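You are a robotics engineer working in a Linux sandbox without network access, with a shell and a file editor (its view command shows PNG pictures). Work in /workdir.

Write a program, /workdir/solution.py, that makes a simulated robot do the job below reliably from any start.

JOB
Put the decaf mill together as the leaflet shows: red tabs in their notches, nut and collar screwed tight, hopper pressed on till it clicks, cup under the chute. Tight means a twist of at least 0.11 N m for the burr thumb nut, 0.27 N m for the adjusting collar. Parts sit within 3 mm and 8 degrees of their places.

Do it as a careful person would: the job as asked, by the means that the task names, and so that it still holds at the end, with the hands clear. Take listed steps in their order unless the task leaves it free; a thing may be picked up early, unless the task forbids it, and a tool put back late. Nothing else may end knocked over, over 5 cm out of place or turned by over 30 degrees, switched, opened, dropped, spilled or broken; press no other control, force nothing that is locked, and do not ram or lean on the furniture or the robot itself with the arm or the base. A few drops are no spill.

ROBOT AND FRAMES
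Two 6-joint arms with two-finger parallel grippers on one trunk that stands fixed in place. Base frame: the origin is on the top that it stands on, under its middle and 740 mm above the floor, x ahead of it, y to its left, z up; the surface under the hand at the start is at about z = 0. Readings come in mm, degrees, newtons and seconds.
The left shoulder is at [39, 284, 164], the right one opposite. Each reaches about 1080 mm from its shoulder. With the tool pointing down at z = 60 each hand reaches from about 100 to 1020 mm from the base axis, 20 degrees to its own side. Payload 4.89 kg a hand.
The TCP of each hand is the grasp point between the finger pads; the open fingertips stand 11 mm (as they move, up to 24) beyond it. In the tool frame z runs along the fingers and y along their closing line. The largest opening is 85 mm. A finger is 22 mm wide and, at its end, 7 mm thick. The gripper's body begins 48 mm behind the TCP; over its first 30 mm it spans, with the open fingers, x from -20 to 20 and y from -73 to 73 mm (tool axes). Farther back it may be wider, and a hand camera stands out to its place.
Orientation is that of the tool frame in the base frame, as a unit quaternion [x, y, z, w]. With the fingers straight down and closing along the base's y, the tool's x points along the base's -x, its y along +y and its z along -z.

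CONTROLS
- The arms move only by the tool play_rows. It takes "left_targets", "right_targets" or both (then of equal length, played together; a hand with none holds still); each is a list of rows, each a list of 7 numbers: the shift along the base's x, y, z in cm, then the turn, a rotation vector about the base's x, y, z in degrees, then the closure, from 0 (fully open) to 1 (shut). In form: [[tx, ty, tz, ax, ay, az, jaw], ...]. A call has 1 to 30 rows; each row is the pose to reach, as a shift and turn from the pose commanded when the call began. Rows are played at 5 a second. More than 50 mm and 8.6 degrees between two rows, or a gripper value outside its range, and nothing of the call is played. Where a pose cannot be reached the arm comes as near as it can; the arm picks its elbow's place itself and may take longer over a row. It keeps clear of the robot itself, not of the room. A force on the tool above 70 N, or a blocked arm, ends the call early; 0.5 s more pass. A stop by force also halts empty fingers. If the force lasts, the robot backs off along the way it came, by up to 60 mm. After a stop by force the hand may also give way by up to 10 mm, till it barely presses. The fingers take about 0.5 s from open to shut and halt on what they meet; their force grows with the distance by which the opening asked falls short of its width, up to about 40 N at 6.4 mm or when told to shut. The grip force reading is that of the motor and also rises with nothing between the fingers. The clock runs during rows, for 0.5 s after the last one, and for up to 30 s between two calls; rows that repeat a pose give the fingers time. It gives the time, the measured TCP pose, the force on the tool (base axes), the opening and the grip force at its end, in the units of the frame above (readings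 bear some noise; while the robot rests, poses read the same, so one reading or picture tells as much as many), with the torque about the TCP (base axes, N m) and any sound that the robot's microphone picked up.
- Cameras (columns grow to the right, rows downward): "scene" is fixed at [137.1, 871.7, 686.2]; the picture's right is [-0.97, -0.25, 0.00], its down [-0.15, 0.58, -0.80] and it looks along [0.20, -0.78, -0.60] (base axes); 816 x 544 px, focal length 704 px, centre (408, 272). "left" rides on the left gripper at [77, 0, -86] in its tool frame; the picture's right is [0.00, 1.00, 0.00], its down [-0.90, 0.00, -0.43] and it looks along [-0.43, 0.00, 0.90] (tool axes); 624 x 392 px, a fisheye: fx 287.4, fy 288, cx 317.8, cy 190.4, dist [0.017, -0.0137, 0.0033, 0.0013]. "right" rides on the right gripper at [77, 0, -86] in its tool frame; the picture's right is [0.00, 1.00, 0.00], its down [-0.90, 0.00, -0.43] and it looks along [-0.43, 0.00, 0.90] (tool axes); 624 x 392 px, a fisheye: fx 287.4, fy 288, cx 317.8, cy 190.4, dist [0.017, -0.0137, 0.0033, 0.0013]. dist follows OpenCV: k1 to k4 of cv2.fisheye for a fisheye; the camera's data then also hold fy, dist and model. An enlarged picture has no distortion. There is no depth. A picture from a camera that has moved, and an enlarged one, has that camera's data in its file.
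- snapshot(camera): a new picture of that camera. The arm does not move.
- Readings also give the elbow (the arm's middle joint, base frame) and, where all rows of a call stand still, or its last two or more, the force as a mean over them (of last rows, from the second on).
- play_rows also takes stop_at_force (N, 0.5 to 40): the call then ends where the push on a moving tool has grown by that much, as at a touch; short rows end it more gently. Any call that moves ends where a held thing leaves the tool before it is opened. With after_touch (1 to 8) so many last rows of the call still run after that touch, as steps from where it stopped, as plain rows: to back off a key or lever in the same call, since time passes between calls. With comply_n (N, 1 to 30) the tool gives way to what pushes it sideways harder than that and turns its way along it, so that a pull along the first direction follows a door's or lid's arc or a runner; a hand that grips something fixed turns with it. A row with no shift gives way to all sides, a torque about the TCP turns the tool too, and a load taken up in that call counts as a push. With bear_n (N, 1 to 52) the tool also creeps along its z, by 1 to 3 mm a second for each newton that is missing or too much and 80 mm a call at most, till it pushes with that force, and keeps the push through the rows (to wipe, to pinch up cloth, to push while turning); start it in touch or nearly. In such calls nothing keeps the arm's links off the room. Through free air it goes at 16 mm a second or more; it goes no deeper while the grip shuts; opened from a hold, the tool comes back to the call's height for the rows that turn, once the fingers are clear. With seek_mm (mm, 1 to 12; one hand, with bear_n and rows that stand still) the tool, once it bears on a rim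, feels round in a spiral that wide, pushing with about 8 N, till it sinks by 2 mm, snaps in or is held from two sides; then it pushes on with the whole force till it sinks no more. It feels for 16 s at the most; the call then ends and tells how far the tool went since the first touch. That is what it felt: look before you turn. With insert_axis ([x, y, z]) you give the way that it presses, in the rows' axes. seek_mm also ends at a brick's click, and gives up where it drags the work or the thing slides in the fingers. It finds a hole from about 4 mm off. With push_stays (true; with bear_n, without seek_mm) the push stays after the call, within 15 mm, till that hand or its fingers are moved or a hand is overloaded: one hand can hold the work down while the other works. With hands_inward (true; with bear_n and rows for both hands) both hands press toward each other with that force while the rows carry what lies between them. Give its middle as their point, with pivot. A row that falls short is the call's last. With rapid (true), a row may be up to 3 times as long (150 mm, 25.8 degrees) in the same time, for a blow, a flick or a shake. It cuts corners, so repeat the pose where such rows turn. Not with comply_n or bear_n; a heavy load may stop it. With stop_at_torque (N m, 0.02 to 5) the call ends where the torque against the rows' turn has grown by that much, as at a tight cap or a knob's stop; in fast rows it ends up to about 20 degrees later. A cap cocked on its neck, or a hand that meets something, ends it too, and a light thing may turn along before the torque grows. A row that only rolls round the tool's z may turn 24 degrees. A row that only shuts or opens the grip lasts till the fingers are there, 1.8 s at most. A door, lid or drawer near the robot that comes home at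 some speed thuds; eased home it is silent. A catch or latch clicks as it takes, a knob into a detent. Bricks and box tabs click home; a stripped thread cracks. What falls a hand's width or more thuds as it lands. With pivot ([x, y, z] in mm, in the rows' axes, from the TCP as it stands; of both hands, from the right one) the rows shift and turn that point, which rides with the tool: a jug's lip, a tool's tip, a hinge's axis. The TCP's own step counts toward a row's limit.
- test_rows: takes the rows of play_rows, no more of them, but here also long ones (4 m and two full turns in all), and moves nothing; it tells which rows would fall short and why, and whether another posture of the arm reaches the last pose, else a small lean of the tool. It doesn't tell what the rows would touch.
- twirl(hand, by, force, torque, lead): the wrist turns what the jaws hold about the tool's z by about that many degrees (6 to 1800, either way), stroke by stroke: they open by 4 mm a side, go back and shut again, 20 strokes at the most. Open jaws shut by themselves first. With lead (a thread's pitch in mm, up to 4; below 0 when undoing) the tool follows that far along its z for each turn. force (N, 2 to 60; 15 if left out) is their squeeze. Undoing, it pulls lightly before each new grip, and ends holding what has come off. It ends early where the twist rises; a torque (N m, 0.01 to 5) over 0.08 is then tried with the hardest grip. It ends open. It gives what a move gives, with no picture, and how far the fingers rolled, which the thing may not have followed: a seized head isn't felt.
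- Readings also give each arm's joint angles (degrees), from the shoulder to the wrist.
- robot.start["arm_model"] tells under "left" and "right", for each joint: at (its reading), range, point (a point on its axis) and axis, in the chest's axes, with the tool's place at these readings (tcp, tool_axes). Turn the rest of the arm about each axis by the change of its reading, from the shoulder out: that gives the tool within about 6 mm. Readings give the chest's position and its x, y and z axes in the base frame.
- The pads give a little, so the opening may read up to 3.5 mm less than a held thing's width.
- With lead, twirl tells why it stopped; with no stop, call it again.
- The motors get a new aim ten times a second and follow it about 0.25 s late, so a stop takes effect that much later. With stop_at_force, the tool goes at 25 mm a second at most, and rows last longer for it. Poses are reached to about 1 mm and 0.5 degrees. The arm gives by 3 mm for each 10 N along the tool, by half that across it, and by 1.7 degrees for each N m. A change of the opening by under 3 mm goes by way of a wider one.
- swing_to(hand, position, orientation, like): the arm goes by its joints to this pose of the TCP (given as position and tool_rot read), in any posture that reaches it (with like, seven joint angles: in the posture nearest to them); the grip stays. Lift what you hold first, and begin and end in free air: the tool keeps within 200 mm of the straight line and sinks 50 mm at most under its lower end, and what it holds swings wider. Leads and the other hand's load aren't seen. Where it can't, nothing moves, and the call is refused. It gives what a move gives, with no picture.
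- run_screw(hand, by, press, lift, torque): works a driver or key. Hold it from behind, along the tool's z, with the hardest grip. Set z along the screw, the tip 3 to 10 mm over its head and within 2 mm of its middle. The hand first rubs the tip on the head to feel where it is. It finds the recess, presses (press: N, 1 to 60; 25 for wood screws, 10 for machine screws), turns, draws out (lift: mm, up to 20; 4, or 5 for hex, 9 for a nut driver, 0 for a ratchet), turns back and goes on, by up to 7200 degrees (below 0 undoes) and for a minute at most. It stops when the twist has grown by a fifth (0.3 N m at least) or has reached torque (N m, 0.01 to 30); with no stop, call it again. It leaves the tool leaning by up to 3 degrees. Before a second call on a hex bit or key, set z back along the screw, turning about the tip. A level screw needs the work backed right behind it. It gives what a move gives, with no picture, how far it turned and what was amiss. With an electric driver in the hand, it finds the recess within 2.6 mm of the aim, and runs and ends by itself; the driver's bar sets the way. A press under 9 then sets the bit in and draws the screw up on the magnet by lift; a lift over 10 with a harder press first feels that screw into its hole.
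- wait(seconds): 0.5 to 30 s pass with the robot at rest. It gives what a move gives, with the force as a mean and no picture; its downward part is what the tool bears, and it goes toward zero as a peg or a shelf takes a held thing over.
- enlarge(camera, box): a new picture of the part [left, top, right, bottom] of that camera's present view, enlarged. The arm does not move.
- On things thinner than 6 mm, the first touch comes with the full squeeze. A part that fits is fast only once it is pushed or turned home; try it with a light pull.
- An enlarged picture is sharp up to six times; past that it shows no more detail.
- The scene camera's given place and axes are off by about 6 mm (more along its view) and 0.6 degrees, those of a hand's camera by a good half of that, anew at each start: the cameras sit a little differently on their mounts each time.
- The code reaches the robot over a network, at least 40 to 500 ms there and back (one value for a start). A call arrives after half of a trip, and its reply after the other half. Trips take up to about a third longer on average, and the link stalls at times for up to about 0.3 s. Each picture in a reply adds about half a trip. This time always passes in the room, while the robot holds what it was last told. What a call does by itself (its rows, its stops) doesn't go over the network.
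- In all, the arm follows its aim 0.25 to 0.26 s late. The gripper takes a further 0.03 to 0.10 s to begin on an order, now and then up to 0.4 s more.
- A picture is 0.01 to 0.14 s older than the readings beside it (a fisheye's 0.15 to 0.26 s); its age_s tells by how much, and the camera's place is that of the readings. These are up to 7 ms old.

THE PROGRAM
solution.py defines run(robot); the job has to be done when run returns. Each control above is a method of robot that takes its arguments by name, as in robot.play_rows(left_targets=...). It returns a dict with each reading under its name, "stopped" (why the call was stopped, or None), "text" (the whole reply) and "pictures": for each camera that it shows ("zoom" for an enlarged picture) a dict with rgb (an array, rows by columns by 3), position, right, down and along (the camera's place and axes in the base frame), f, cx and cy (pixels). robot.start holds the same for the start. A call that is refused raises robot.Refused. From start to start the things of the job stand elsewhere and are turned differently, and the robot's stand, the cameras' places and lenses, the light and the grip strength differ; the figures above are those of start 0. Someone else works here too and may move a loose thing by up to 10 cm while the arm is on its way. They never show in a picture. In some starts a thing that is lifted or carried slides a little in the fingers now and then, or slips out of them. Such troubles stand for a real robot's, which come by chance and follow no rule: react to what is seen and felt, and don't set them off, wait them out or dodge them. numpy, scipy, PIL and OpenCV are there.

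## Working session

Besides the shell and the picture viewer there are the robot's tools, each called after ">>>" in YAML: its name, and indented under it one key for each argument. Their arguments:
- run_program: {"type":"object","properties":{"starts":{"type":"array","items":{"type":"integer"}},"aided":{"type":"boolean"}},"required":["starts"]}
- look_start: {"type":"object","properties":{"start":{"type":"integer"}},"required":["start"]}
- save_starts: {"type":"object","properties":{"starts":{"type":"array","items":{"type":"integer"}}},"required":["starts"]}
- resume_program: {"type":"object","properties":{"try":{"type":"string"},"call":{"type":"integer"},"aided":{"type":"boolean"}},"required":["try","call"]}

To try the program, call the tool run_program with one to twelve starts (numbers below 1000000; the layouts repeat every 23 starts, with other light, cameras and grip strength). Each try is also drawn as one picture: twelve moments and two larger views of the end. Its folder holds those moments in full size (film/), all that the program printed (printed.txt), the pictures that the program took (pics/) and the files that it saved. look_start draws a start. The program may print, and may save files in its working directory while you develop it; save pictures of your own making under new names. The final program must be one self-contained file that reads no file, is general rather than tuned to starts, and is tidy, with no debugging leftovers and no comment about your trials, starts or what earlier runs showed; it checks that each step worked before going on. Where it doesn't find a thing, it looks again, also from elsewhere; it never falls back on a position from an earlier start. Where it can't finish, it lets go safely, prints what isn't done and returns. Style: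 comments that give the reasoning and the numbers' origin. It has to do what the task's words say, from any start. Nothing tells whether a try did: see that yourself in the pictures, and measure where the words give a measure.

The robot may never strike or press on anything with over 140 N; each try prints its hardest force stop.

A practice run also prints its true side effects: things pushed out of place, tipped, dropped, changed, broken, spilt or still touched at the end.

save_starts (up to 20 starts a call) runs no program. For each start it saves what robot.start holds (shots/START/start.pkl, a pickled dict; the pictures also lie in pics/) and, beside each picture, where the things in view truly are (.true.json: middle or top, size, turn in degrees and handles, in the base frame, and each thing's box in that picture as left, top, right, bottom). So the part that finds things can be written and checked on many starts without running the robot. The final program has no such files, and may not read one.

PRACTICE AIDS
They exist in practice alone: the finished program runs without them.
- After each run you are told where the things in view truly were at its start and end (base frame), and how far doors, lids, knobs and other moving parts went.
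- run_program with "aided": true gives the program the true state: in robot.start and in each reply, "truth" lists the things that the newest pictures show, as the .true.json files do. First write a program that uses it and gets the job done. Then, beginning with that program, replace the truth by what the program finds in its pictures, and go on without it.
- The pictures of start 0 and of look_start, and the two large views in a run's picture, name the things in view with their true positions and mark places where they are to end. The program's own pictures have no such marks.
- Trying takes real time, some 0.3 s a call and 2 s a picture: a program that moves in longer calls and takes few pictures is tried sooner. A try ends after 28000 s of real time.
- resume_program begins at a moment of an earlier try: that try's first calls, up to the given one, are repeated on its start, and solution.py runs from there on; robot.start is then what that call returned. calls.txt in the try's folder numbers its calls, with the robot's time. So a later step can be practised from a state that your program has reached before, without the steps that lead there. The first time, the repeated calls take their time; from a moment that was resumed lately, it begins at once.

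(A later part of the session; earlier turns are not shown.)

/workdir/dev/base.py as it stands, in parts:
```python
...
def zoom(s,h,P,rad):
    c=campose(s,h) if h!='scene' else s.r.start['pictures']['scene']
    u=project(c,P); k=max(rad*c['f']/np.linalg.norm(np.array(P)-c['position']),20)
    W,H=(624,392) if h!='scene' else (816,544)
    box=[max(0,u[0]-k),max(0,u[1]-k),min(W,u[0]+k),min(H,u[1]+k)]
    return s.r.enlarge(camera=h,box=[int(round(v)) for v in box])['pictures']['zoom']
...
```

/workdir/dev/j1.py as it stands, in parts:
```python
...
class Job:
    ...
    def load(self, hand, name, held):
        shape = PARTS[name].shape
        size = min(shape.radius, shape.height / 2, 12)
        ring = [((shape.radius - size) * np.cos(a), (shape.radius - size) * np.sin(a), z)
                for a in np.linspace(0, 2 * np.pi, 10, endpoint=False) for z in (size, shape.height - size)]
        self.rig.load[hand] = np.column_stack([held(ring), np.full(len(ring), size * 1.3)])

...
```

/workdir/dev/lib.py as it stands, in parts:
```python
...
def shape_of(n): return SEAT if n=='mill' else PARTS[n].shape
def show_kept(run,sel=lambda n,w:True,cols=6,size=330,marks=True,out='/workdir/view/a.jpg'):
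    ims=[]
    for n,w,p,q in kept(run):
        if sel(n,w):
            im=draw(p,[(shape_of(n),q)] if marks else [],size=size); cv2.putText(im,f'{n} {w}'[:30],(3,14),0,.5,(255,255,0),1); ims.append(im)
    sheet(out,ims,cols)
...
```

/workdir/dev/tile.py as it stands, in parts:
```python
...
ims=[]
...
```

>>> run_program:
  starts: [2300,2302,2304,2306,2308,2310,2312,2314,2316,2318,2320]

```text
start 2300: the program ran to its end; ended at 996 s after 406 calls; force stops 0; side effects: none; picture: runs/032_start2300/film.png
truly, at the start (base frame, mm): decaf mill middle [324.0, 3.0, 84.0], turned -92.0 degrees; grounds sweeper middle [179.0, 43.0, 7.0], turned 26.0 degrees; cone burr middle [475.0, -1.0, 9.0], turned 179.0 degrees; ring burr middle [262.0, 344.0, 23.0], turned -69.0 degrees; hopper seal middle [222.0, -146.0, 13.0], turned 176.0 degrees; small hopper lid middle [538.0, -98.0, 14.0], turned -64.0 degrees; grounds cup middle [359.0, -170.0, 36.0], turned 172.0 degrees; burr thumb nut middle [346.0, 317.0, 15.0], turned -89.0 degrees; adjusting collar middle [410.0, 335.0, 15.0], turned -180.0 degrees; small hopper middle [480.0, -249.0, 41.0], turned -48.0 degrees; mill leaflet middle [612.0, 332.0, 133.0], turned -91.0 degrees; mill parts board middle [340.0, 220.0, 4.0], turned -90.0 degrees; mill fittings board middle [338.0, -177.0, 4.0], turned -89.0 degrees
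truly, at the end (base frame, mm): decaf mill middle [324.0, 3.0, 84.0], turned -92.0 degrees; grounds sweeper middle [358.0, 2.0, 132.0], turned 41.0 degrees; cone burr middle [358.0, 2.0, 148.0], turned 86.0 degrees; ring burr middle [359.0, 2.0, 149.0], turned -91.0 degrees; hopper seal middle [359.0, 1.0, 151.0], turned -171.0 degrees; small hopper lid middle [357.0, 2.0, 235.0], turned -36.0 degrees; grounds cup middle [277.0, 4.0, 42.0], turned 153.0 degrees; burr thumb nut middle [358.0, 2.0, 164.0], turned -134.0 degrees; adjusting collar middle [358.0, 2.0, 138.0], turned 104.0 degrees; small hopper middle [358.0, 2.0, 192.0], turned -5.0 degrees; mill parts board middle [340.0, 220.0, 4.0], turned -90.0 degrees; mill leaflet middle [612.0, 332.0, 133.0], turned -91.0 degrees; mill fittings board middle [338.0, -177.0, 4.0], turned -89.0 degrees
grounds sweeper: in place
cone burr: in place
burr thumb nut: in place
ring burr: in place
adjusting collar: in place
hopper seal: in place
small hopper: in place
small hopper lid: in place
grounds cup: in place
The mill is put together.

start 2302: the program ran to its end; ended at 917 s after 422 calls; force stops 0; side effects: none; picture: runs/032_start2302/film.png
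truly, at the start (base frame, mm): decaf mill middle [345.0, -38.0, 84.0], turned -92.0 degrees; grounds sweeper middle [398.0, 263.0, 15.0], turned -126.0 degrees; cone burr middle [146.0, 75.0, 9.0], turned -5.0 degrees; ring burr middle [173.0, 2.0, 18.0], turned 61.0 degrees; hopper seal middle [267.0, -376.0, 9.0], turned -5.0 degrees; small hopper lid middle [224.0, -160.0, 22.0], turned -1.0 degrees; grounds cup middle [322.0, -170.0, 36.0], turned 112.0 degrees; burr thumb nut middle [368.0, 184.0, 15.0], turned 164.0 degrees; adjusting collar middle [288.0, 216.0, 17.0], turned 63.0 degrees; small hopper middle [441.0, -160.0, 44.0], turned -83.0 degrees; mill leaflet middle [598.0, 256.0, 133.0], turned -94.0 degrees; mill parts board middle [340.0, 170.0, 4.0], turned -90.0 degrees
truly, at the end (base frame, mm): decaf mill middle [345.0, -38.0, 84.0], turned -92.0 degrees; grounds sweeper middle [379.0, -40.0, 132.0], turned -173.0 degrees; cone burr middle [379.0, -39.0, 148.0], turned -3.0 degrees; ring burr middle [379.0, -39.0, 149.0], turned 88.0 degrees; hopper seal middle [379.0, -40.0, 151.0], turned 9.0 degrees; small hopper lid middle [380.0, -39.0, 235.0], turned -3.0 degrees; grounds cup middle [297.0, -37.0, 42.0], turned 95.0 degrees; burr thumb nut middle [379.0, -39.0, 164.0], turned 120.0 degrees; adjusting collar middle [379.0, -39.0, 138.0], turned 24.0 degrees; small hopper middle [379.0, -39.0, 192.0], turned -100.0 degrees; mill leaflet middle [598.0, 256.0, 133.0], turned -94.0 degrees; mill fittings board middle [340.0, -250.0, 4.0], turned -90.0 degrees; mill parts board middle [340.0, 170.0, 4.0], turned -90.0 degrees
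grounds sweeper: in place
cone burr: in place
burr thumb nut: in place
ring burr: in place
adjusting collar: in place
hopper seal: in place
small hopper: in place
small hopper lid: in place
grounds cup: in place
The mill is put together.

start 2304: the simulator could not run this start; take another

start 2306: the program ran to its end; ended at 839 s after 405 calls; force stops 0; side effects: none; picture: runs/032_start2306/film.png
truly, at the start (base frame, mm): decaf mill middle [207.0, 10.0, 84.0], turned -100.0 degrees; cone burr middle [352.0, 241.0, 17.0], turned -143.0 degrees; ring burr middle [129.0, 130.0, 26.0], turned 90.0 degrees; hopper seal middle [380.0, -91.0, 9.0], turned -115.0 degrees; small hopper lid middle [105.0, -252.0, 20.0], turned -79.0 degrees; grounds cup middle [217.0, -137.0, 36.0], turned 144.0 degrees; burr thumb nut middle [211.0, 300.0, 15.0], turned 26.0 degrees; adjusting collar middle [251.0, 231.0, 17.0], turned 6.0 degrees; small hopper middle [260.0, -258.0, 44.0], turned -170.0 degrees; mill leaflet middle [510.0, 256.0, 133.0], turned -89.0 degrees; mill parts board middle [240.0, 220.0, 4.0], turned -90.0 degrees; mill fittings board middle [240.0, -200.0, 4.0], turned -90.0 degrees
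truly, at the end (base frame, mm): decaf mill middle [207.0, 9.0, 84.0], turned -100.0 degrees; cone burr middle [241.0, 3.0, 148.0], turned 169.0 degrees; hopper seal middle [241.0, 4.0, 151.0], turned -97.0 degrees; small hopper lid middle [240.0, 4.0, 235.0], turned -58.0 degrees; grounds cup middle [160.0, 17.0, 42.0], turned 103.0 degrees; burr thumb nut middle [241.0, 4.0, 164.0], turned -10.0 degrees; adjusting collar middle [241.0, 4.0, 138.0], turned -44.0 degrees; small hopper middle [241.0, 4.0, 192.0], turned -134.0 degrees; mill leaflet middle [510.0, 256.0, 133.0], turned -89.0 degrees; mill parts board middle [240.0, 220.0, 4.0], turned -90.0 degrees; mill fittings board middle [240.0, -200.0, 4.0], turned -90.0 degrees
grounds sweeper: in place
cone burr: in place
burr thumb nut: in place
ring burr: in place
adjusting collar: in place
hopper seal: in place
small hopper: in place
small hopper lid: in place
grounds cup: in place
The mill is put together.

start 2308: the program ran to its end; ended at 1396 s after 608 calls; force stops 0; side effects: none; picture: runs/032_start2308/film.png
truly, at the start (base frame, mm): decaf mill middle [240.0, 10.0, 84.0], turned -90.0 degrees; grounds sweeper middle [76.0, 90.0, 7.0], turned 41.0 degrees; cone burr middle [42.0, 172.0, 9.0], turned 25.0 degrees; ring burr middle [93.0, 270.0, 22.0], turned 7.0 degrees; hopper seal middle [123.0, -103.0, 13.0], turned 90.0 degrees; small hopper lid middle [128.0, -245.0, 22.0], turned 32.0 degrees; grounds cup middle [257.0, -166.0, 36.0], turned 153.0 degrees; burr thumb nut middle [179.0, 145.0, 15.0], turned -14.0 degrees; adjusting collar middle [309.0, 162.0, 17.0], turned -49.0 degrees; small hopper middle [388.0, -251.0, 40.0], turned -149.0 degrees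; mill leaflet middle [510.0, 338.0, 133.0], turned -88.0 degrees
truly, at the end (base frame, mm): decaf mill middle [240.0, 10.0, 84.0], turned -90.0 degrees; grounds sweeper middle [274.0, 9.0, 132.0], turned 89.0 degrees; cone burr middle [274.0, 9.0, 148.0], turned 54.0 degrees; ring burr middle [274.0, 10.0, 149.0], turned -90.0 degrees; hopper seal middle [273.0, 10.0, 151.0], turned 75.0 degrees; small hopper lid middle [273.0, 10.0, 235.0], turned 62.0 degrees; grounds cup middle [192.0, 9.0, 42.0], turned -106.0 degrees; burr thumb nut middle [274.0, 10.0, 164.0], turned -23.0 degrees; adjusting collar middle [274.0, 10.0, 138.0], turned 20.0 degrees; small hopper middle [274.0, 10.0, 192.0], turned -106.0 degrees; mill leaflet middle [510.0, 338.0, 133.0], turned -88.0 degrees; mill parts board middle [240.0, 220.0, 4.0], turned -90.0 degrees; mill fittings board middle [231.0, -193.0, 4.0], turned -86.0 degrees
grounds sweeper: in place
cone burr: in place
burr thumb nut: in place
ring burr: in place
adjusting collar: it slipped out of the fingers
adjusting collar: in place
hopper seal: in place
small hopper: in place
small hopper lid: in place
grounds cup: it slipped out of the fingers
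grounds cup: it slipped out of the fingers
grounds cup: it slipped out of the fingers
grounds cup: in place
The mill is put together.

start 2310: the program ran to its end; ended at 982 s after 472 calls; force stops 0; side effects: none; picture: runs/032_start2310/film.png
truly, at the start (base frame, mm): decaf mill middle [340.0, -22.0, 84.0], turned -87.0 degrees; grounds sweeper middle [198.0, -36.0, 7.0], turned -90.0 degrees; cone burr middle [394.0, 286.0, 14.0], turned 139.0 degrees; ring burr middle [225.0, 326.0, 18.0], turned -111.0 degrees; hopper seal middle [411.0, -305.0, 13.0], turned 95.0 degrees; small hopper lid middle [219.0, -389.0, 18.0], turned 76.0 degrees; grounds cup middle [486.0, -167.0, 32.0], turned 45.0 degrees; burr thumb nut middle [185.0, -168.0, 7.0], turned 116.0 degrees; adjusting collar middle [116.0, 160.0, 9.0], turned 61.0 degrees; small hopper middle [374.0, -202.0, 44.0], turned -58.0 degrees; mill leaflet middle [612.0, 272.0, 133.0], turned -92.0 degrees; mill fittings board middle [340.0, -250.0, 4.0], turned -90.0 degrees; mill parts board middle [340.0, 170.0, 4.0], turned -90.0 degrees
truly, at the end (base frame, mm): decaf mill middle [340.0, -22.0, 84.0], turned -87.0 degrees; grounds sweeper middle [373.0, -20.0, 132.0], turned -102.0 degrees; cone burr middle [374.0, -21.0, 148.0], turned 19.0 degrees; ring burr middle [373.0, -20.0, 149.0], turned -86.0 degrees; hopper seal middle [373.0, -20.0, 151.0], turned 154.0 degrees; small hopper lid middle [374.0, -20.0, 235.0], turned 95.0 degrees; grounds cup middle [292.0, -24.0, 42.0], turned 31.0 degrees; burr thumb nut middle [374.0, -20.0, 164.0], turned -17.0 degrees; adjusting collar middle [374.0, -20.0, 138.0], turned 52.0 degrees; small hopper middle [374.0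, -20.0, 192.0], turned -40.0 degrees; mill fittings board middle [340.0, -250.0, 4.0], turned -90.0 degrees; mill leaflet middle [612.0, 272.0, 133.0], turned -92.0 degrees; mill parts board middle [340.0, 170.0, 4.0], turned -90.0 degrees
grounds sweeper: in place
cone burr: in place
burr thumb nut: in place
ring burr: in place
adjusting collar: in place
hopper seal: in place
small hopper: in place
small hopper lid: in place
grounds cup: in place
The mill is put together.

start 2312: the program ran to its end; ended at 879 s after 447 calls; force stops 0; side effects: none; picture: runs/032_start2312/film.png
truly, at the start (base frame, mm): decaf mill middle [274.0, -3.0, 84.0], turned 97.0 degrees; grounds sweeper middle [149.0, 299.0, 15.0], turned 141.0 degrees; cone burr middle [252.0, 199.0, 17.0], turned -77.0 degrees; ring burr middle [12.0, 208.0, 18.0], turned 78.0 degrees; hopper seal middle [138.0, -125.0, 13.0], turned -87.0 degrees; small hopper lid middle [121.0, -255.0, 20.0], turned 42.0 degrees; grounds cup middle [292.0, -171.0, 36.0], turned -109.0 degrees; burr thumb nut middle [102.0, 53.0, 7.0], turned 66.0 degrees; adjusting collar middle [247.0, 315.0, 17.0], turned -75.0 degrees; small hopper middle [328.0, -314.0, 41.0], turned 155.0 degrees; mill leaflet middle [518.0, 268.0, 133.0], turned -90.0 degrees; mill parts board middle [240.0, 220.0, 4.0], turned -90.0 degrees
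truly, at the end (base frame, mm): decaf mill middle [275.0, -2.0, 84.0], turned 98.0 degrees; grounds sweeper middle [241.0, -7.0, 132.0], turned 119.0 degrees; cone burr middle [241.0, -7.0, 148.0], turned -17.0 degrees; hopper seal middle [240.0, -7.0, 151.0], turned -79.0 degrees; small hopper lid middle [241.0, -6.0, 235.0], turned 65.0 degrees; grounds cup middle [322.0, 4.0, 42.0], turned 49.0 degrees; burr thumb nut middle [241.0, -7.0, 164.0], turned 90.0 degrees; adjusting collar middle [241.0, -7.0, 138.0], turned -135.0 degrees; small hopper middle [241.0, -7.0, 192.0], turned -139.0 degrees; mill leaflet middle [518.0, 268.0, 133.0], turned -90.0 degrees; mill parts board middle [240.0, 220.0, 4.0], turned -90.0 degrees; mill fittings board middle [250.0, -197.0, 4.0], turned -87.0 degrees
grounds sweeper: in place
cone burr: the cone burr is not where it was
cone burr: in place
burr thumb nut: in place
ring burr: in place
adjusting collar: in place
hopper seal: in place
small hopper: in place
small hopper lid: in place
grounds cup: in place
The mill is put together.

start 2314: the program ran to its end; ended at 894 s after 427 calls; force stops 0; side effects: none; picture: runs/032_start2314/film.png
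truly, at the start (base frame, mm): decaf mill middle [350.0, 0.0, 84.0], turned -102.0 degrees; grounds sweeper middle [141.0, 50.0, 7.0], turned 11.0 degrees; cone burr middle [323.0, 204.0, 17.0], turned 83.0 degrees; ring burr middle [295.0, 263.0, 26.0], turned -176.0 degrees; hopper seal middle [314.0, -130.0, 13.0], turned -35.0 degrees; small hopper lid middle [157.0, -158.0, 14.0], turned 135.0 degrees; grounds cup middle [310.0, -226.0, 36.0], turned 73.0 degrees; burr thumb nut middle [307.0, 101.0, 7.0], turned -101.0 degrees; adjusting collar middle [391.0, 260.0, 17.0], turned -94.0 degrees; small hopper middle [153.0, -36.0, 36.0], turned -94.0 degrees; mill leaflet middle [601.0, 329.0, 133.0], turned -90.0 degrees; mill fittings board middle [340.0, -200.0, 4.0], turned -90.0 degrees
truly, at the end (base frame, mm): decaf mill middle [349.0, 0.0, 84.0], turned -102.0 degrees; grounds sweeper middle [382.0, -7.0, 132.0], turned 14.0 degrees; cone burr middle [382.0, -7.0, 148.0], turned 72.0 degrees; ring burr middle [382.0, -7.0, 149.0], turned 78.0 degrees; hopper seal middle [381.0, -7.0, 151.0], turned -32.0 degrees; small hopper lid middle [382.0, -7.0, 235.0], turned 123.0 degrees; grounds cup middle [301.0, 10.0, 42.0], turned 76.0 degrees; burr thumb nut middle [382.0, -7.0, 164.0], turned -61.0 degrees; adjusting collar middle [382.0, -7.0, 138.0], turned -145.0 degrees; small hopper middle [382.0, -7.0, 192.0], turned -121.0 degrees; mill leaflet middle [601.0, 329.0, 133.0], turned -90.0 degrees; mill parts board middle [340.0, 220.0, 4.0], turned -90.0 degrees; mill fittings board middle [340.0, -200.0, 4.0], turned -90.0 degrees
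grounds sweeper: in place
cone burr: in place
burr thumb nut: in place
ring burr: in place
adjusting collar: in place
hopper seal: in place
small hopper: in place
small hopper lid: in place
grounds cup: in place
The mill is put together.

start 2316: the program ran to its end; ended at 968 s after 502 calls; force stops 0; side effects: none; picture: runs/032_start2316/film.png
truly, at the start (base frame, mm): decaf mill middle [337.0, -44.0, 84.0], turned -84.0 degrees; grounds sweeper middle [123.0, -19.0, 7.0], turned -52.0 degrees; cone burr middle [348.0, 177.0, 17.0], turned 28.0 degrees; ring burr middle [319.0, 356.0, 18.0], turned -130.0 degrees; hopper seal middle [411.0, -343.0, 13.0], turned 41.0 degrees; small hopper lid middle [295.0, -195.0, 22.0], turned 65.0 degrees; grounds cup middle [376.0, 98.0, 36.0], turned -92.0 degrees; burr thumb nut middle [184.0, 319.0, 7.0], turned -35.0 degrees; adjusting collar middle [211.0, 87.0, 15.0], turned 69.0 degrees; small hopper middle [495.0, -4.0, 36.0], turned -91.0 degrees; mill leaflet middle [603.0, 271.0, 133.0], turned -91.0 degrees; mill fittings board middle [337.0, -247.0, 4.0], turned -94.0 degrees; mill parts board middle [339.0, 172.0, 4.0], turned -88.0 degrees
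truly, at the end (base frame, mm): decaf mill middle [337.0, -44.0, 84.0], turned -84.0 degrees; grounds sweeper middle [371.0, -41.0, 132.0], turned -62.0 degrees; cone burr middle [370.0, -41.0, 148.0], turned 111.0 degrees; ring burr middle [370.0, -41.0, 149.0], turned 96.0 degrees; hopper seal middle [370.0, -41.0, 151.0], turned 92.0 degrees; small hopper lid middle [371.0, -42.0, 235.0], turned 86.0 degrees; grounds cup middle [290.0, -49.0, 42.0], turned -57.0 degrees; burr thumb nut middle [370.0, -41.0, 164.0], turned -86.0 degrees; adjusting collar middle [370.0, -41.0, 138.0], turned 64.0 degrees; small hopper middle [370.0, -41.0, 192.0], turned -101.0 degrees; mill leaflet middle [603.0, 271.0, 133.0], turned -91.0 degrees; mill fittings board middle [337.0, -247.0, 4.0], turned -94.0 degrees; mill parts board middle [339.0, 172.0, 4.0], turned -88.0 degrees
grounds sweeper: the grounds sweeper is not where it was
grounds sweeper: in place
cone burr: it slipped out of the fingers
cone burr: in place
burr thumb nut: in place
ring burr: in place
adjusting collar: in place
hopper seal: in place
small hopper: in place
small hopper lid: in place
grounds cup: in place
The mill is put together.

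start 2318: the program ran to its end; ended at 833 s after 423 calls; force stops 0; side effects: none; picture: runs/032_start2318/film.png
truly, at the start (base frame, mm): decaf mill middle [331.0, 29.0, 84.0], turned -81.0 degrees; grounds sweeper middle [425.0, 338.0, 12.0], turned -149.0 degrees; cone burr middle [245.0, 236.0, 17.0], turned 162.0 degrees; ring burr middle [214.0, 336.0, 22.0], turned -133.0 degrees; hopper seal middle [455.0, -155.0, 13.0], turned 179.0 degrees; small hopper lid middle [216.0, -271.0, 21.0], turned -40.0 degrees; grounds cup middle [133.0, -116.0, 28.0], turned -172.0 degrees; burr thumb nut middle [306.0, 127.0, 15.0], turned 110.0 degrees; adjusting collar middle [428.0, 170.0, 17.0], turned -139.0 degrees; small hopper middle [342.0, -189.0, 44.0], turned -154.0 degrees; mill leaflet middle [589.0, 282.0, 133.0], turned -88.0 degrees; mill fittings board middle [344.0, -193.0, 4.0], turned -90.0 degrees; mill parts board middle [340.0, 220.0, 4.0], turned -90.0 degrees
truly, at the end (base frame, mm): decaf mill middle [331.0, 29.0, 84.0], turned -81.0 degrees; grounds sweeper middle [364.0, 35.0, 132.0], turned 161.0 degrees; hopper seal middle [364.0, 35.0, 151.0], turned -157.0 degrees; small hopper lid middle [365.0, 35.0, 235.0], turned -1.0 degrees; grounds cup middle [284.0, 23.0, 42.0], turned -164.0 degrees; burr thumb nut middle [364.0, 35.0, 164.0], turned 88.0 degrees; adjusting collar middle [364.0, 35.0, 138.0], turned -156.0 degrees; small hopper middle [364.0, 35.0, 192.0], turned -131.0 degrees; mill leaflet middle [589.0, 282.0, 133.0], turned -88.0 degrees; mill parts board middle [340.0, 220.0, 4.0], turned -90.0 degrees; mill fittings board middle [344.0, -193.0, 4.0], turned -90.0 degrees
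grounds sweeper: in place
cone burr: in place
burr thumb nut: in place
ring burr: in place
adjusting collar: in place
hopper seal: in place
small hopper: in place
small hopper lid: in place
grounds cup: in place
The mill is put together.

start 2320: the simulator could not run this start; take another
```

View /workdir/runs/032_start2308/film.png

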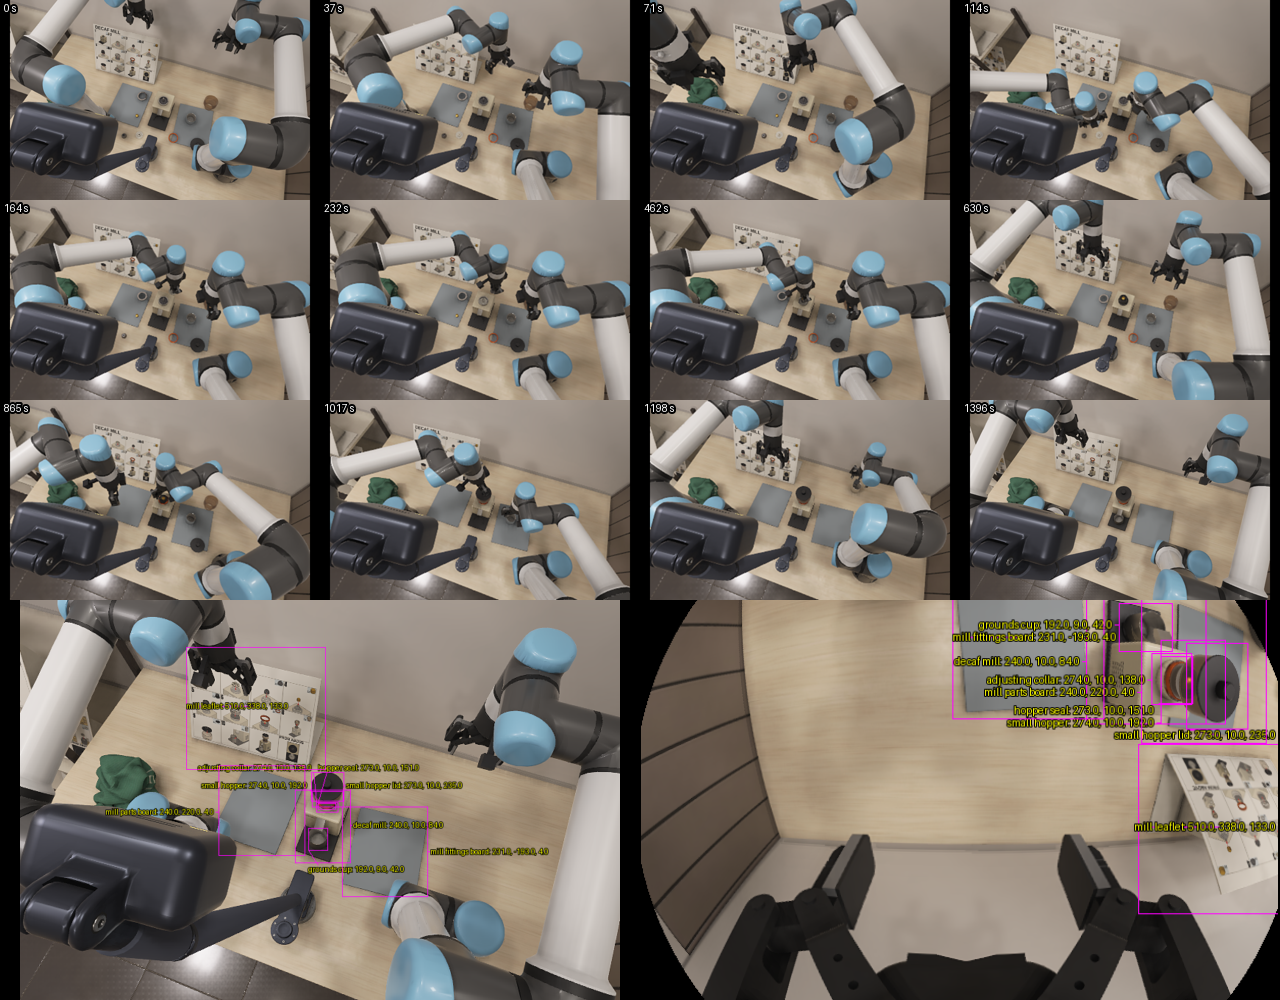

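```bash
cd /workdir; for s in 2304 2320; do echo == $s; cat runs/032_start$s/printed.txt; ls -lt --time-style=full-iso runs/032_start$s/pics | head -4; done; ls -l --time-style=full-iso runs/032_start*/film.png runs/032_start*/printed.txt
```

```text
== 2304
grounds sweeper: it slipped out of the fingers
grounds sweeper: no hand can get at it
grounds sweeper: no hand can get at it
grounds sweeper: the grounds sweeper is nowhere to be seen
grounds sweeper: no hand can get at it
grounds sweeper: no hand can get at it
grounds sweeper: the grounds sweeper is nowhere to be seen
grounds sweeper: no hand can get at it
grounds sweeper: no hand can get at it
grounds sweeper: the grounds sweeper is nowhere to be seen
Not done: grounds sweeper, cone burr, burr thumb nut, ring burr, adjusting collar, hopper seal, small hopper, small hopper lid, grounds cup
total 98116
-rw-r--r-- 1 agent agent    266 1970-01-01 00:00:00.000000000 +0000 000_left.json
-rw-r--r-- 1 agent agent 308103 1970-01-01 00:00:00.000000000 +0000 000_left.png
-rw-r--r-- 1 agent agent    265 1970-01-01 00:00:00.000000000 +0000 000_right.json
== 2320
grounds sweeper: in place
cone burr: it slipped out of the fingers
cone burr: in place
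burr thumb nut: in place
ring burr: in place
adjusting collar: it slipped out of the fingers
adjusting collar: in place
hopper seal: in place
small hopper: in place
small hopper lid: in place
grounds cup: it slipped out of the fingers
grounds cup: the grounds cup is nowhere to be seen
total 76880
-rw-r--r-- 1 agent agent    268 1970-01-01 00:00:00.000000000 +0000 000_left.json
-rw-r--r-- 1 agent agent 301023 1970-01-01 00:00:00.000000000 +0000 000_left.png
-rw-r--r-- 1 agent agent    268 1970-01-01 00:00:00.000000000 +0000 000_right.json
-rw-r--r-- 1 agent agent 1500870 1970-01-01 00:00:00.000000000 +0000 runs/032_start2300/film.png
-rw-r--r-- 1 agent agent     238 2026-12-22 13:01:24.859620458 +0000 runs/032_start2300/printed.txt
-rw-r--r-- 1 agent agent 1466475 1970-01-01 00:00:00.000000000 +0000 runs/032_start2302/film.png
-rw-r--r-- 1 agent agent     238 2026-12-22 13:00:15.484549682 +0000 runs/032_start2302/printed.txt
-rw-r--r-- 1 agent agent     598 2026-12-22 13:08:25.063602506 +0000 runs/032_start2304/printed.txt
-rw-r--r-- 1 agent agent 1510422 1970-01-01 00:00:00.000000000 +0000 runs/032_start2306/film.png
-rw-r--r-- 1 agent agent     238 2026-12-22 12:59:40.343624923 +0000 runs/032_start2306/printed.txt
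-rw-r--r-- 1 agent agent 1520034 1970-01-01 00:00:00.000000000 +0000 runs/032_start2308/film.png
-rw-r--r-- 1 agent agent     415 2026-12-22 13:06:41.628640827 +0000 runs/032_start2308/printed.txt
-rw-r--r-- 1 agent agent 1445839 1970-01-01 00:00:00.000000000 +0000 runs/032_start2310/film.png
-rw-r--r-- 1 agent agent     238 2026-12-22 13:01:35.275620013 +0000 runs/032_start2310/printed.txt
-rw-r--r-- 1 agent agent 1463269 1970-01-01 00:00:00.000000000 +0000 runs/032_start2312/film.png
-rw-r--r-- 1 agent agent     283 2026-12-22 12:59:36.203625099 +0000 runs/032_start2312/printed.txt
-rw-r--r-- 1 agent agent 1542039 1970-01-01 00:00:00.000000000 +0000 runs/032_start2314/film.png
-rw-r--r-- 1 agent agent     238 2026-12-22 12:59:48.023624594 +0000 runs/032_start2314/printed.txt
-rw-r--r-- 1 agent agent 1553374 1970-01-01 00:00:00.000000000 +0000 runs/032_start2316/film.png
-rw-r--r-- 1 agent agent     336 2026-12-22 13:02:20.743618070 +0000 runs/032_start2316/printed.txt
-rw-r--r-- 1 agent agent 1493359 1970-01-01 00:00:00.000000000 +0000 runs/032_start2318/film.png
-rw-r--r-- 1 agent agent     238 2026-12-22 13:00:10.490244560 +0000 runs/032_start2318/printed.txt
-rw-r--r-- 1 agent agent     373 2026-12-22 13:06:50.755606535 +0000 runs/032_start2320/printed.txt
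```

```bash
cd /workdir; cat dev/tile.py; ls runs/032_start2304/pics/*.png | wc -l; ls runs/032_start2304/pics/*.png | sed -n 24,50p | xargs -n1 basename | tr '\n' ' '; ls runs/032_start2320/pics/*.png | wc -l; cat runs/032_start2304/pics/$(ls runs/032_start2304/pics | grep zoom.json | head -1); ls runs/032_start2304/.link | head -3; cat > dev/pt.py <<'E'
# pt.py run first last [cols size]: contact sheet of a tidy run's pictures
import sys,glob,cv2,numpy as np,os
run,a,b=sys.argv[1],int(sys.argv[2]),int(sys.argv[3]); cols=int(sys.argv[4]) if sys.argv[4:] else 8; sz=int(sys.argv[5]) if sys.argv[5:] else 200
fs=sorted(glob.glob(f'/workdir/runs/{run}/pics/*zoom.png'),key=lambda f:int(os.path.basename(f).split('_')[0])); ims=[]
for k,f in list(enumerate(fs))[a:b]:
    im=cv2.resize(cv2.imread(f),(sz,sz),interpolation=cv2.INTER_AREA); cv2.putText(im,f'{k}',(3,14),0,.5,(255,255,0),1); ims.append(im)
ims+=[ims[0]*0]*(-len(ims)%cols); cv2.imwrite('/workdir/view/a.jpg',np.vstack([np.hstack(ims[i:i+cols]) for i in range(0,len(ims),cols)]),[1,90]); print(len(fs))
E
python3 dev/pt.py 032_start2304 22 46 6 260
```

```text
import sys,cv2,numpy as np
# tile.py out cols size [r] files...
out,cols,size=sys.argv[1],int(sys.argv[2]),int(sys.argv[3]); fs=sys.argv[4:]
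rot=fs[0]=='r'
if rot: fs=fs[1:]
ims=[]
for f in fs:
    im=cv2.imread(f); s=size/max(im.shape[:2]); im=cv2.resize(im,None,fx=s,fy=s,interpolation=cv2.INTER_AREA)
    if rot: im=im[::-1,::-1].copy()
    cv2.putText(im,f.split('/')[-1][:14],(3,14),0,0.5,(0,0,255),1); ims.append(im)
H=max(i.shape[0] for i in ims); W=max(i.shape[1] for i in ims)
rows=-(-len(ims)//cols); o=np.zeros((rows*H,cols*W,3),np.uint8)
for k,i in enumerate(ims): o[k//cols*H:k//cols*H+i.shape[0],k%cols*W:k%cols*W+i.shape[1]]=i
cv2.imwrite(out,o,[cv2.IMWRITE_JPEG_QUALITY,92])
237
071_zoom.png 074_zoom.png 078_zoom.png 082_zoom.png 085_zoom.png 090_zoom.png 097_zoom.png 116_zoom.png 117_zoom.png 121_zoom.png 122_zoom.png 125_zoom.png 126_zoom.png 130_zoom.png 131_zoom.png 135_zoom.png 138_zoom.png 144_zoom.png 145_zoom.png 149_zoom.png 150_zoom.png 153_zoom.png 154_zoom.png 157_zoom.png 158_zoom.png 162_zoom.png 165_zoom.png 190
{"position": [356.3, 170.6, 459.6], "right": [-0.0048, 1.0, 0.0032], "down": [0.8626, 0.0025, 0.5058], "along": [0.5058, 0.0052, -0.8626], "f": 492.1, "cx": 583.4, "cy": 510.6, "age_s": 0.165}answer0
answer1
answer10
234
```

View /workdir/view/a.jpg

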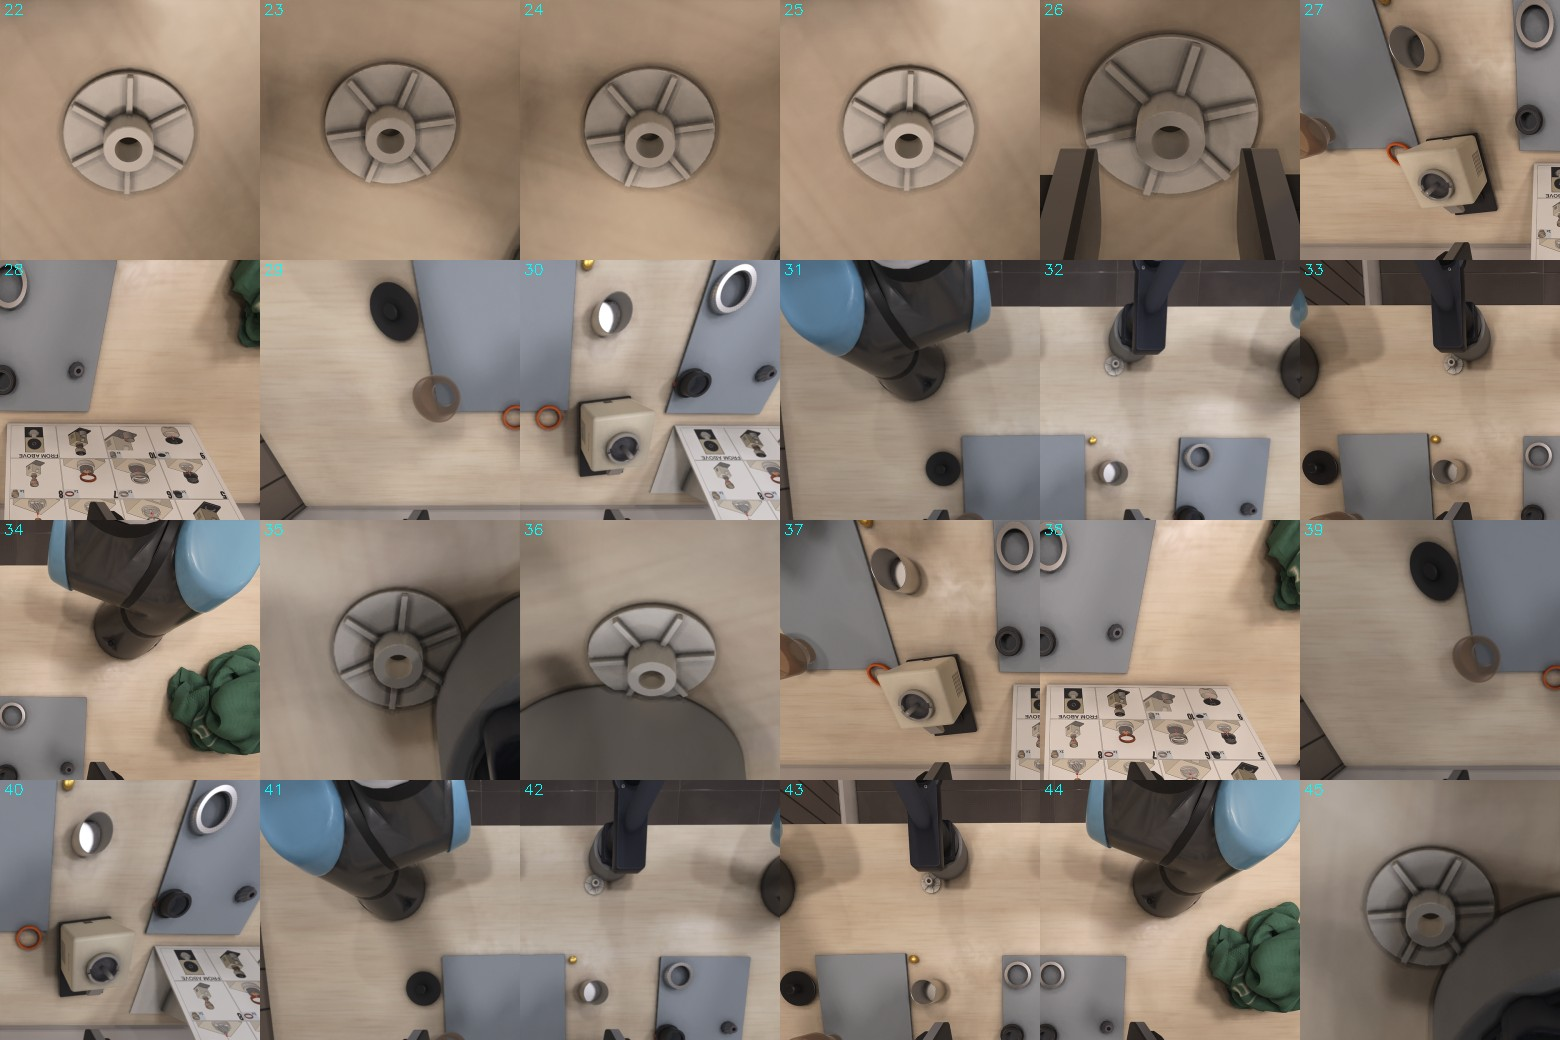

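```bash
cd /workdir; python3 dev/pt.py 032_start2320 128 176 8 200; ls runs/032_start2320/.link | sed 's/[0-9]*$//' | sort | uniq -c; ls -la runs/032_start2320/.link | head -8; ls runs/032_start2308/.link 2>&1 | head -2
```

```text
187
    719 answer
    719 call
      1 pid
      1 up
total 5800
drwxr-xr-x 2 agent agent 36864 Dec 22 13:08 .
drwxr-xr-x 4 agent agent  4096 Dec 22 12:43 ..
-rw-r--r-- 1 agent agent  2958 Jan  1  1970 answer0
-rw-r--r-- 1 agent agent  1605 Jan  1  1970 answer1
-rw-r--r-- 1 agent agent  1649 Jan  1  1970 answer10
-rw-r--r-- 1 agent agent  1629 Jan  1  1970 answer100
-rw-r--r-- 1 agent agent  1785 Jan  1  1970 answer101
ls: cannot access 'runs/032_start2308/.link': No such file or directory
```

View /workdir/view/a.jpg

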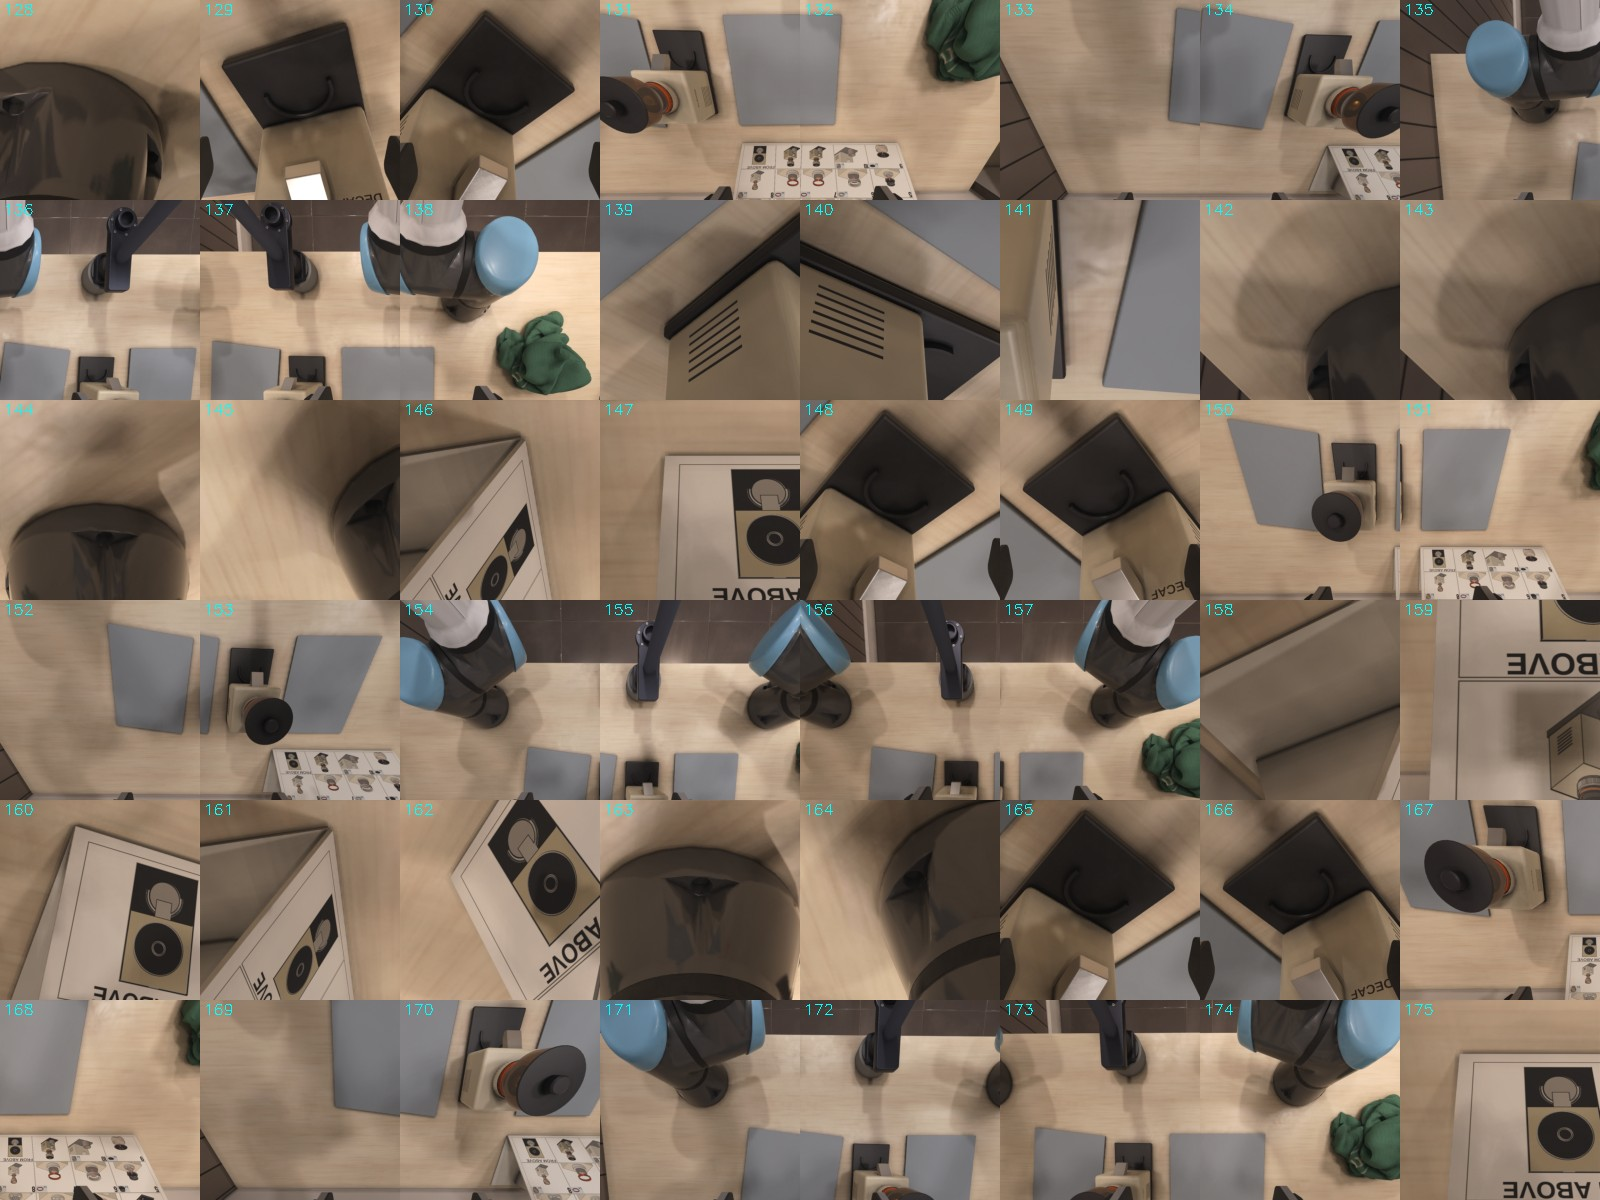

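```bash
cd /workdir; python3 dev/pt.py 032_start2320 102 126 8 200; python3 - <<'E'
import glob,os,json
for run,a,b in (('032_start2320',104,118),('032_start2304',24,37)):
  fs=sorted(glob.glob(f'/workdir/runs/{run}/pics/*zoom.json'),key=lambda f:int(os.path.basename(f).split('_')[0]))
  for k in range(a,b): d=json.load(open(fs[k])); print(k,os.path.basename(fs[k]),d['position'],d['along'])
E
cat dev/slips.py | head -30
```

```text
187
104 522_zoom.json [287.2, 73.8, 385.4] [0.4692, -0.3875, -0.7936]
105 525_zoom.json [367.3, -199.9, 231.5] [0.4064, 0.1493, -0.9015]
106 528_zoom.json [532.4, -198.0, 233.6] [-0.4011, 0.1494, -0.9038]
107 534_zoom.json [334.2, -200.8, 170.2] [0.6665, 0.1808, -0.7233]
108 551_zoom.json [175.7, 101.7, 186.3] [0.5255, -0.4383, -0.7291]
109 555_zoom.json [174.1, -90.3, 185.3] [0.5291, 0.441, -0.725]
110 558_zoom.json [357.4, 167.7, 457.5] [0.5061, 0.0075, -0.8624]
111 559_zoom.json [357.4, 167.7, 457.5] [0.5061, 0.0075, -0.8624]
112 563_zoom.json [356.1, -170.4, 458.7] [0.509, 0.0011, -0.8608]
113 564_zoom.json [356.1, -170.4, 458.7] [0.5089, 0.0011, -0.8608]
114 567_zoom.json [259.4, -171.4, 487.3] [0.0933, -0.0009, -0.9957]
115 568_zoom.json [259.4, -171.4, 487.3] [0.0933, -0.0009, -0.9957]
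116 571_zoom.json [255.0, 169.8, 488.1] [0.0936, -0.0031, -0.9956]
117 572_zoom.json [255.0, 169.8, 488.1] [0.0936, -0.0031, -0.9956]
24 085_zoom.json [187.5, 24.5, 228.3] [0.4071, 0.1498, -0.901]
25 090_zoom.json [342.1, 155.6, 227.2] [-0.2157, -0.37, -0.9036]
26 097_zoom.json [233.8, 117.3, 144.1] [0.3024, -0.3048, -0.9032]
27 116_zoom.json [355.2, 171.1, 457.8] [0.5125, 0.0012, -0.8588]
28 117_zoom.json [355.2, 171.1, 457.8] [0.5125, 0.0012, -0.8587]
29 121_zoom.json [356.6, -169.0, 459.8] [0.5083, 0.0033, -0.8612]
30 122_zoom.json [356.6, -168.9, 459.8] [0.5083, 0.0033, -0.8612]
31 125_zoom.json [258.8, -167.9, 486.9] [0.0966, -0.0021, -0.9954]
32 126_zoom.json [258.8, -167.9, 486.9] [0.0966, -0.0021, -0.9954]
33 130_zoom.json [258.1, 169.8, 486.5] [0.0935, -0.0027, -0.9956]
34 131_zoom.json [258.1, 169.8, 486.5] [0.0935, -0.0027, -0.9956]
35 135_zoom.json [42.5, -144.1, 227.4] [0.0744, 0.4256, -0.9019]
36 138_zoom.json [224.9, -94.8, 184.6] [-0.6406, 0.2365, -0.7306]
import glob,re,sys
for f in sorted(glob.glob('/workdir/runs/0[23]*/log.txt')):
    L=open(f).read().split('\n'); t0=None; part=''; p0=''
    for i,l in enumerate(L):
        m=re.match(r'\s*(\d+)\s+([\d.]+) ( *)(.*)',l)
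        if not m: continue
        s=m.group(4)
        if s.startswith('> take'): part=s.split()[2]
        if s.startswith('= held') and len(m.group(3))<=2 and 'sup' not in s: t0=float(m.group(2)); n0=int(m.group(1)); p0=re.search(r'foot (\[[^\]]*\])',s).group(1)
        if 'left the tool' in s and s.startswith('.'):
            print(f.split('/')[-2],m.group(1),part,'dt %.1f'%(float(m.group(2))-t0),'calls',int(m.group(1))-n0,'from',p0,'at',re.search(r' p (\[[^\]]*\])',s).group(1),s.split(' p ')[0][:30],re.search(r'row \d+',s).group(0) if 'row ' in s else '')
```

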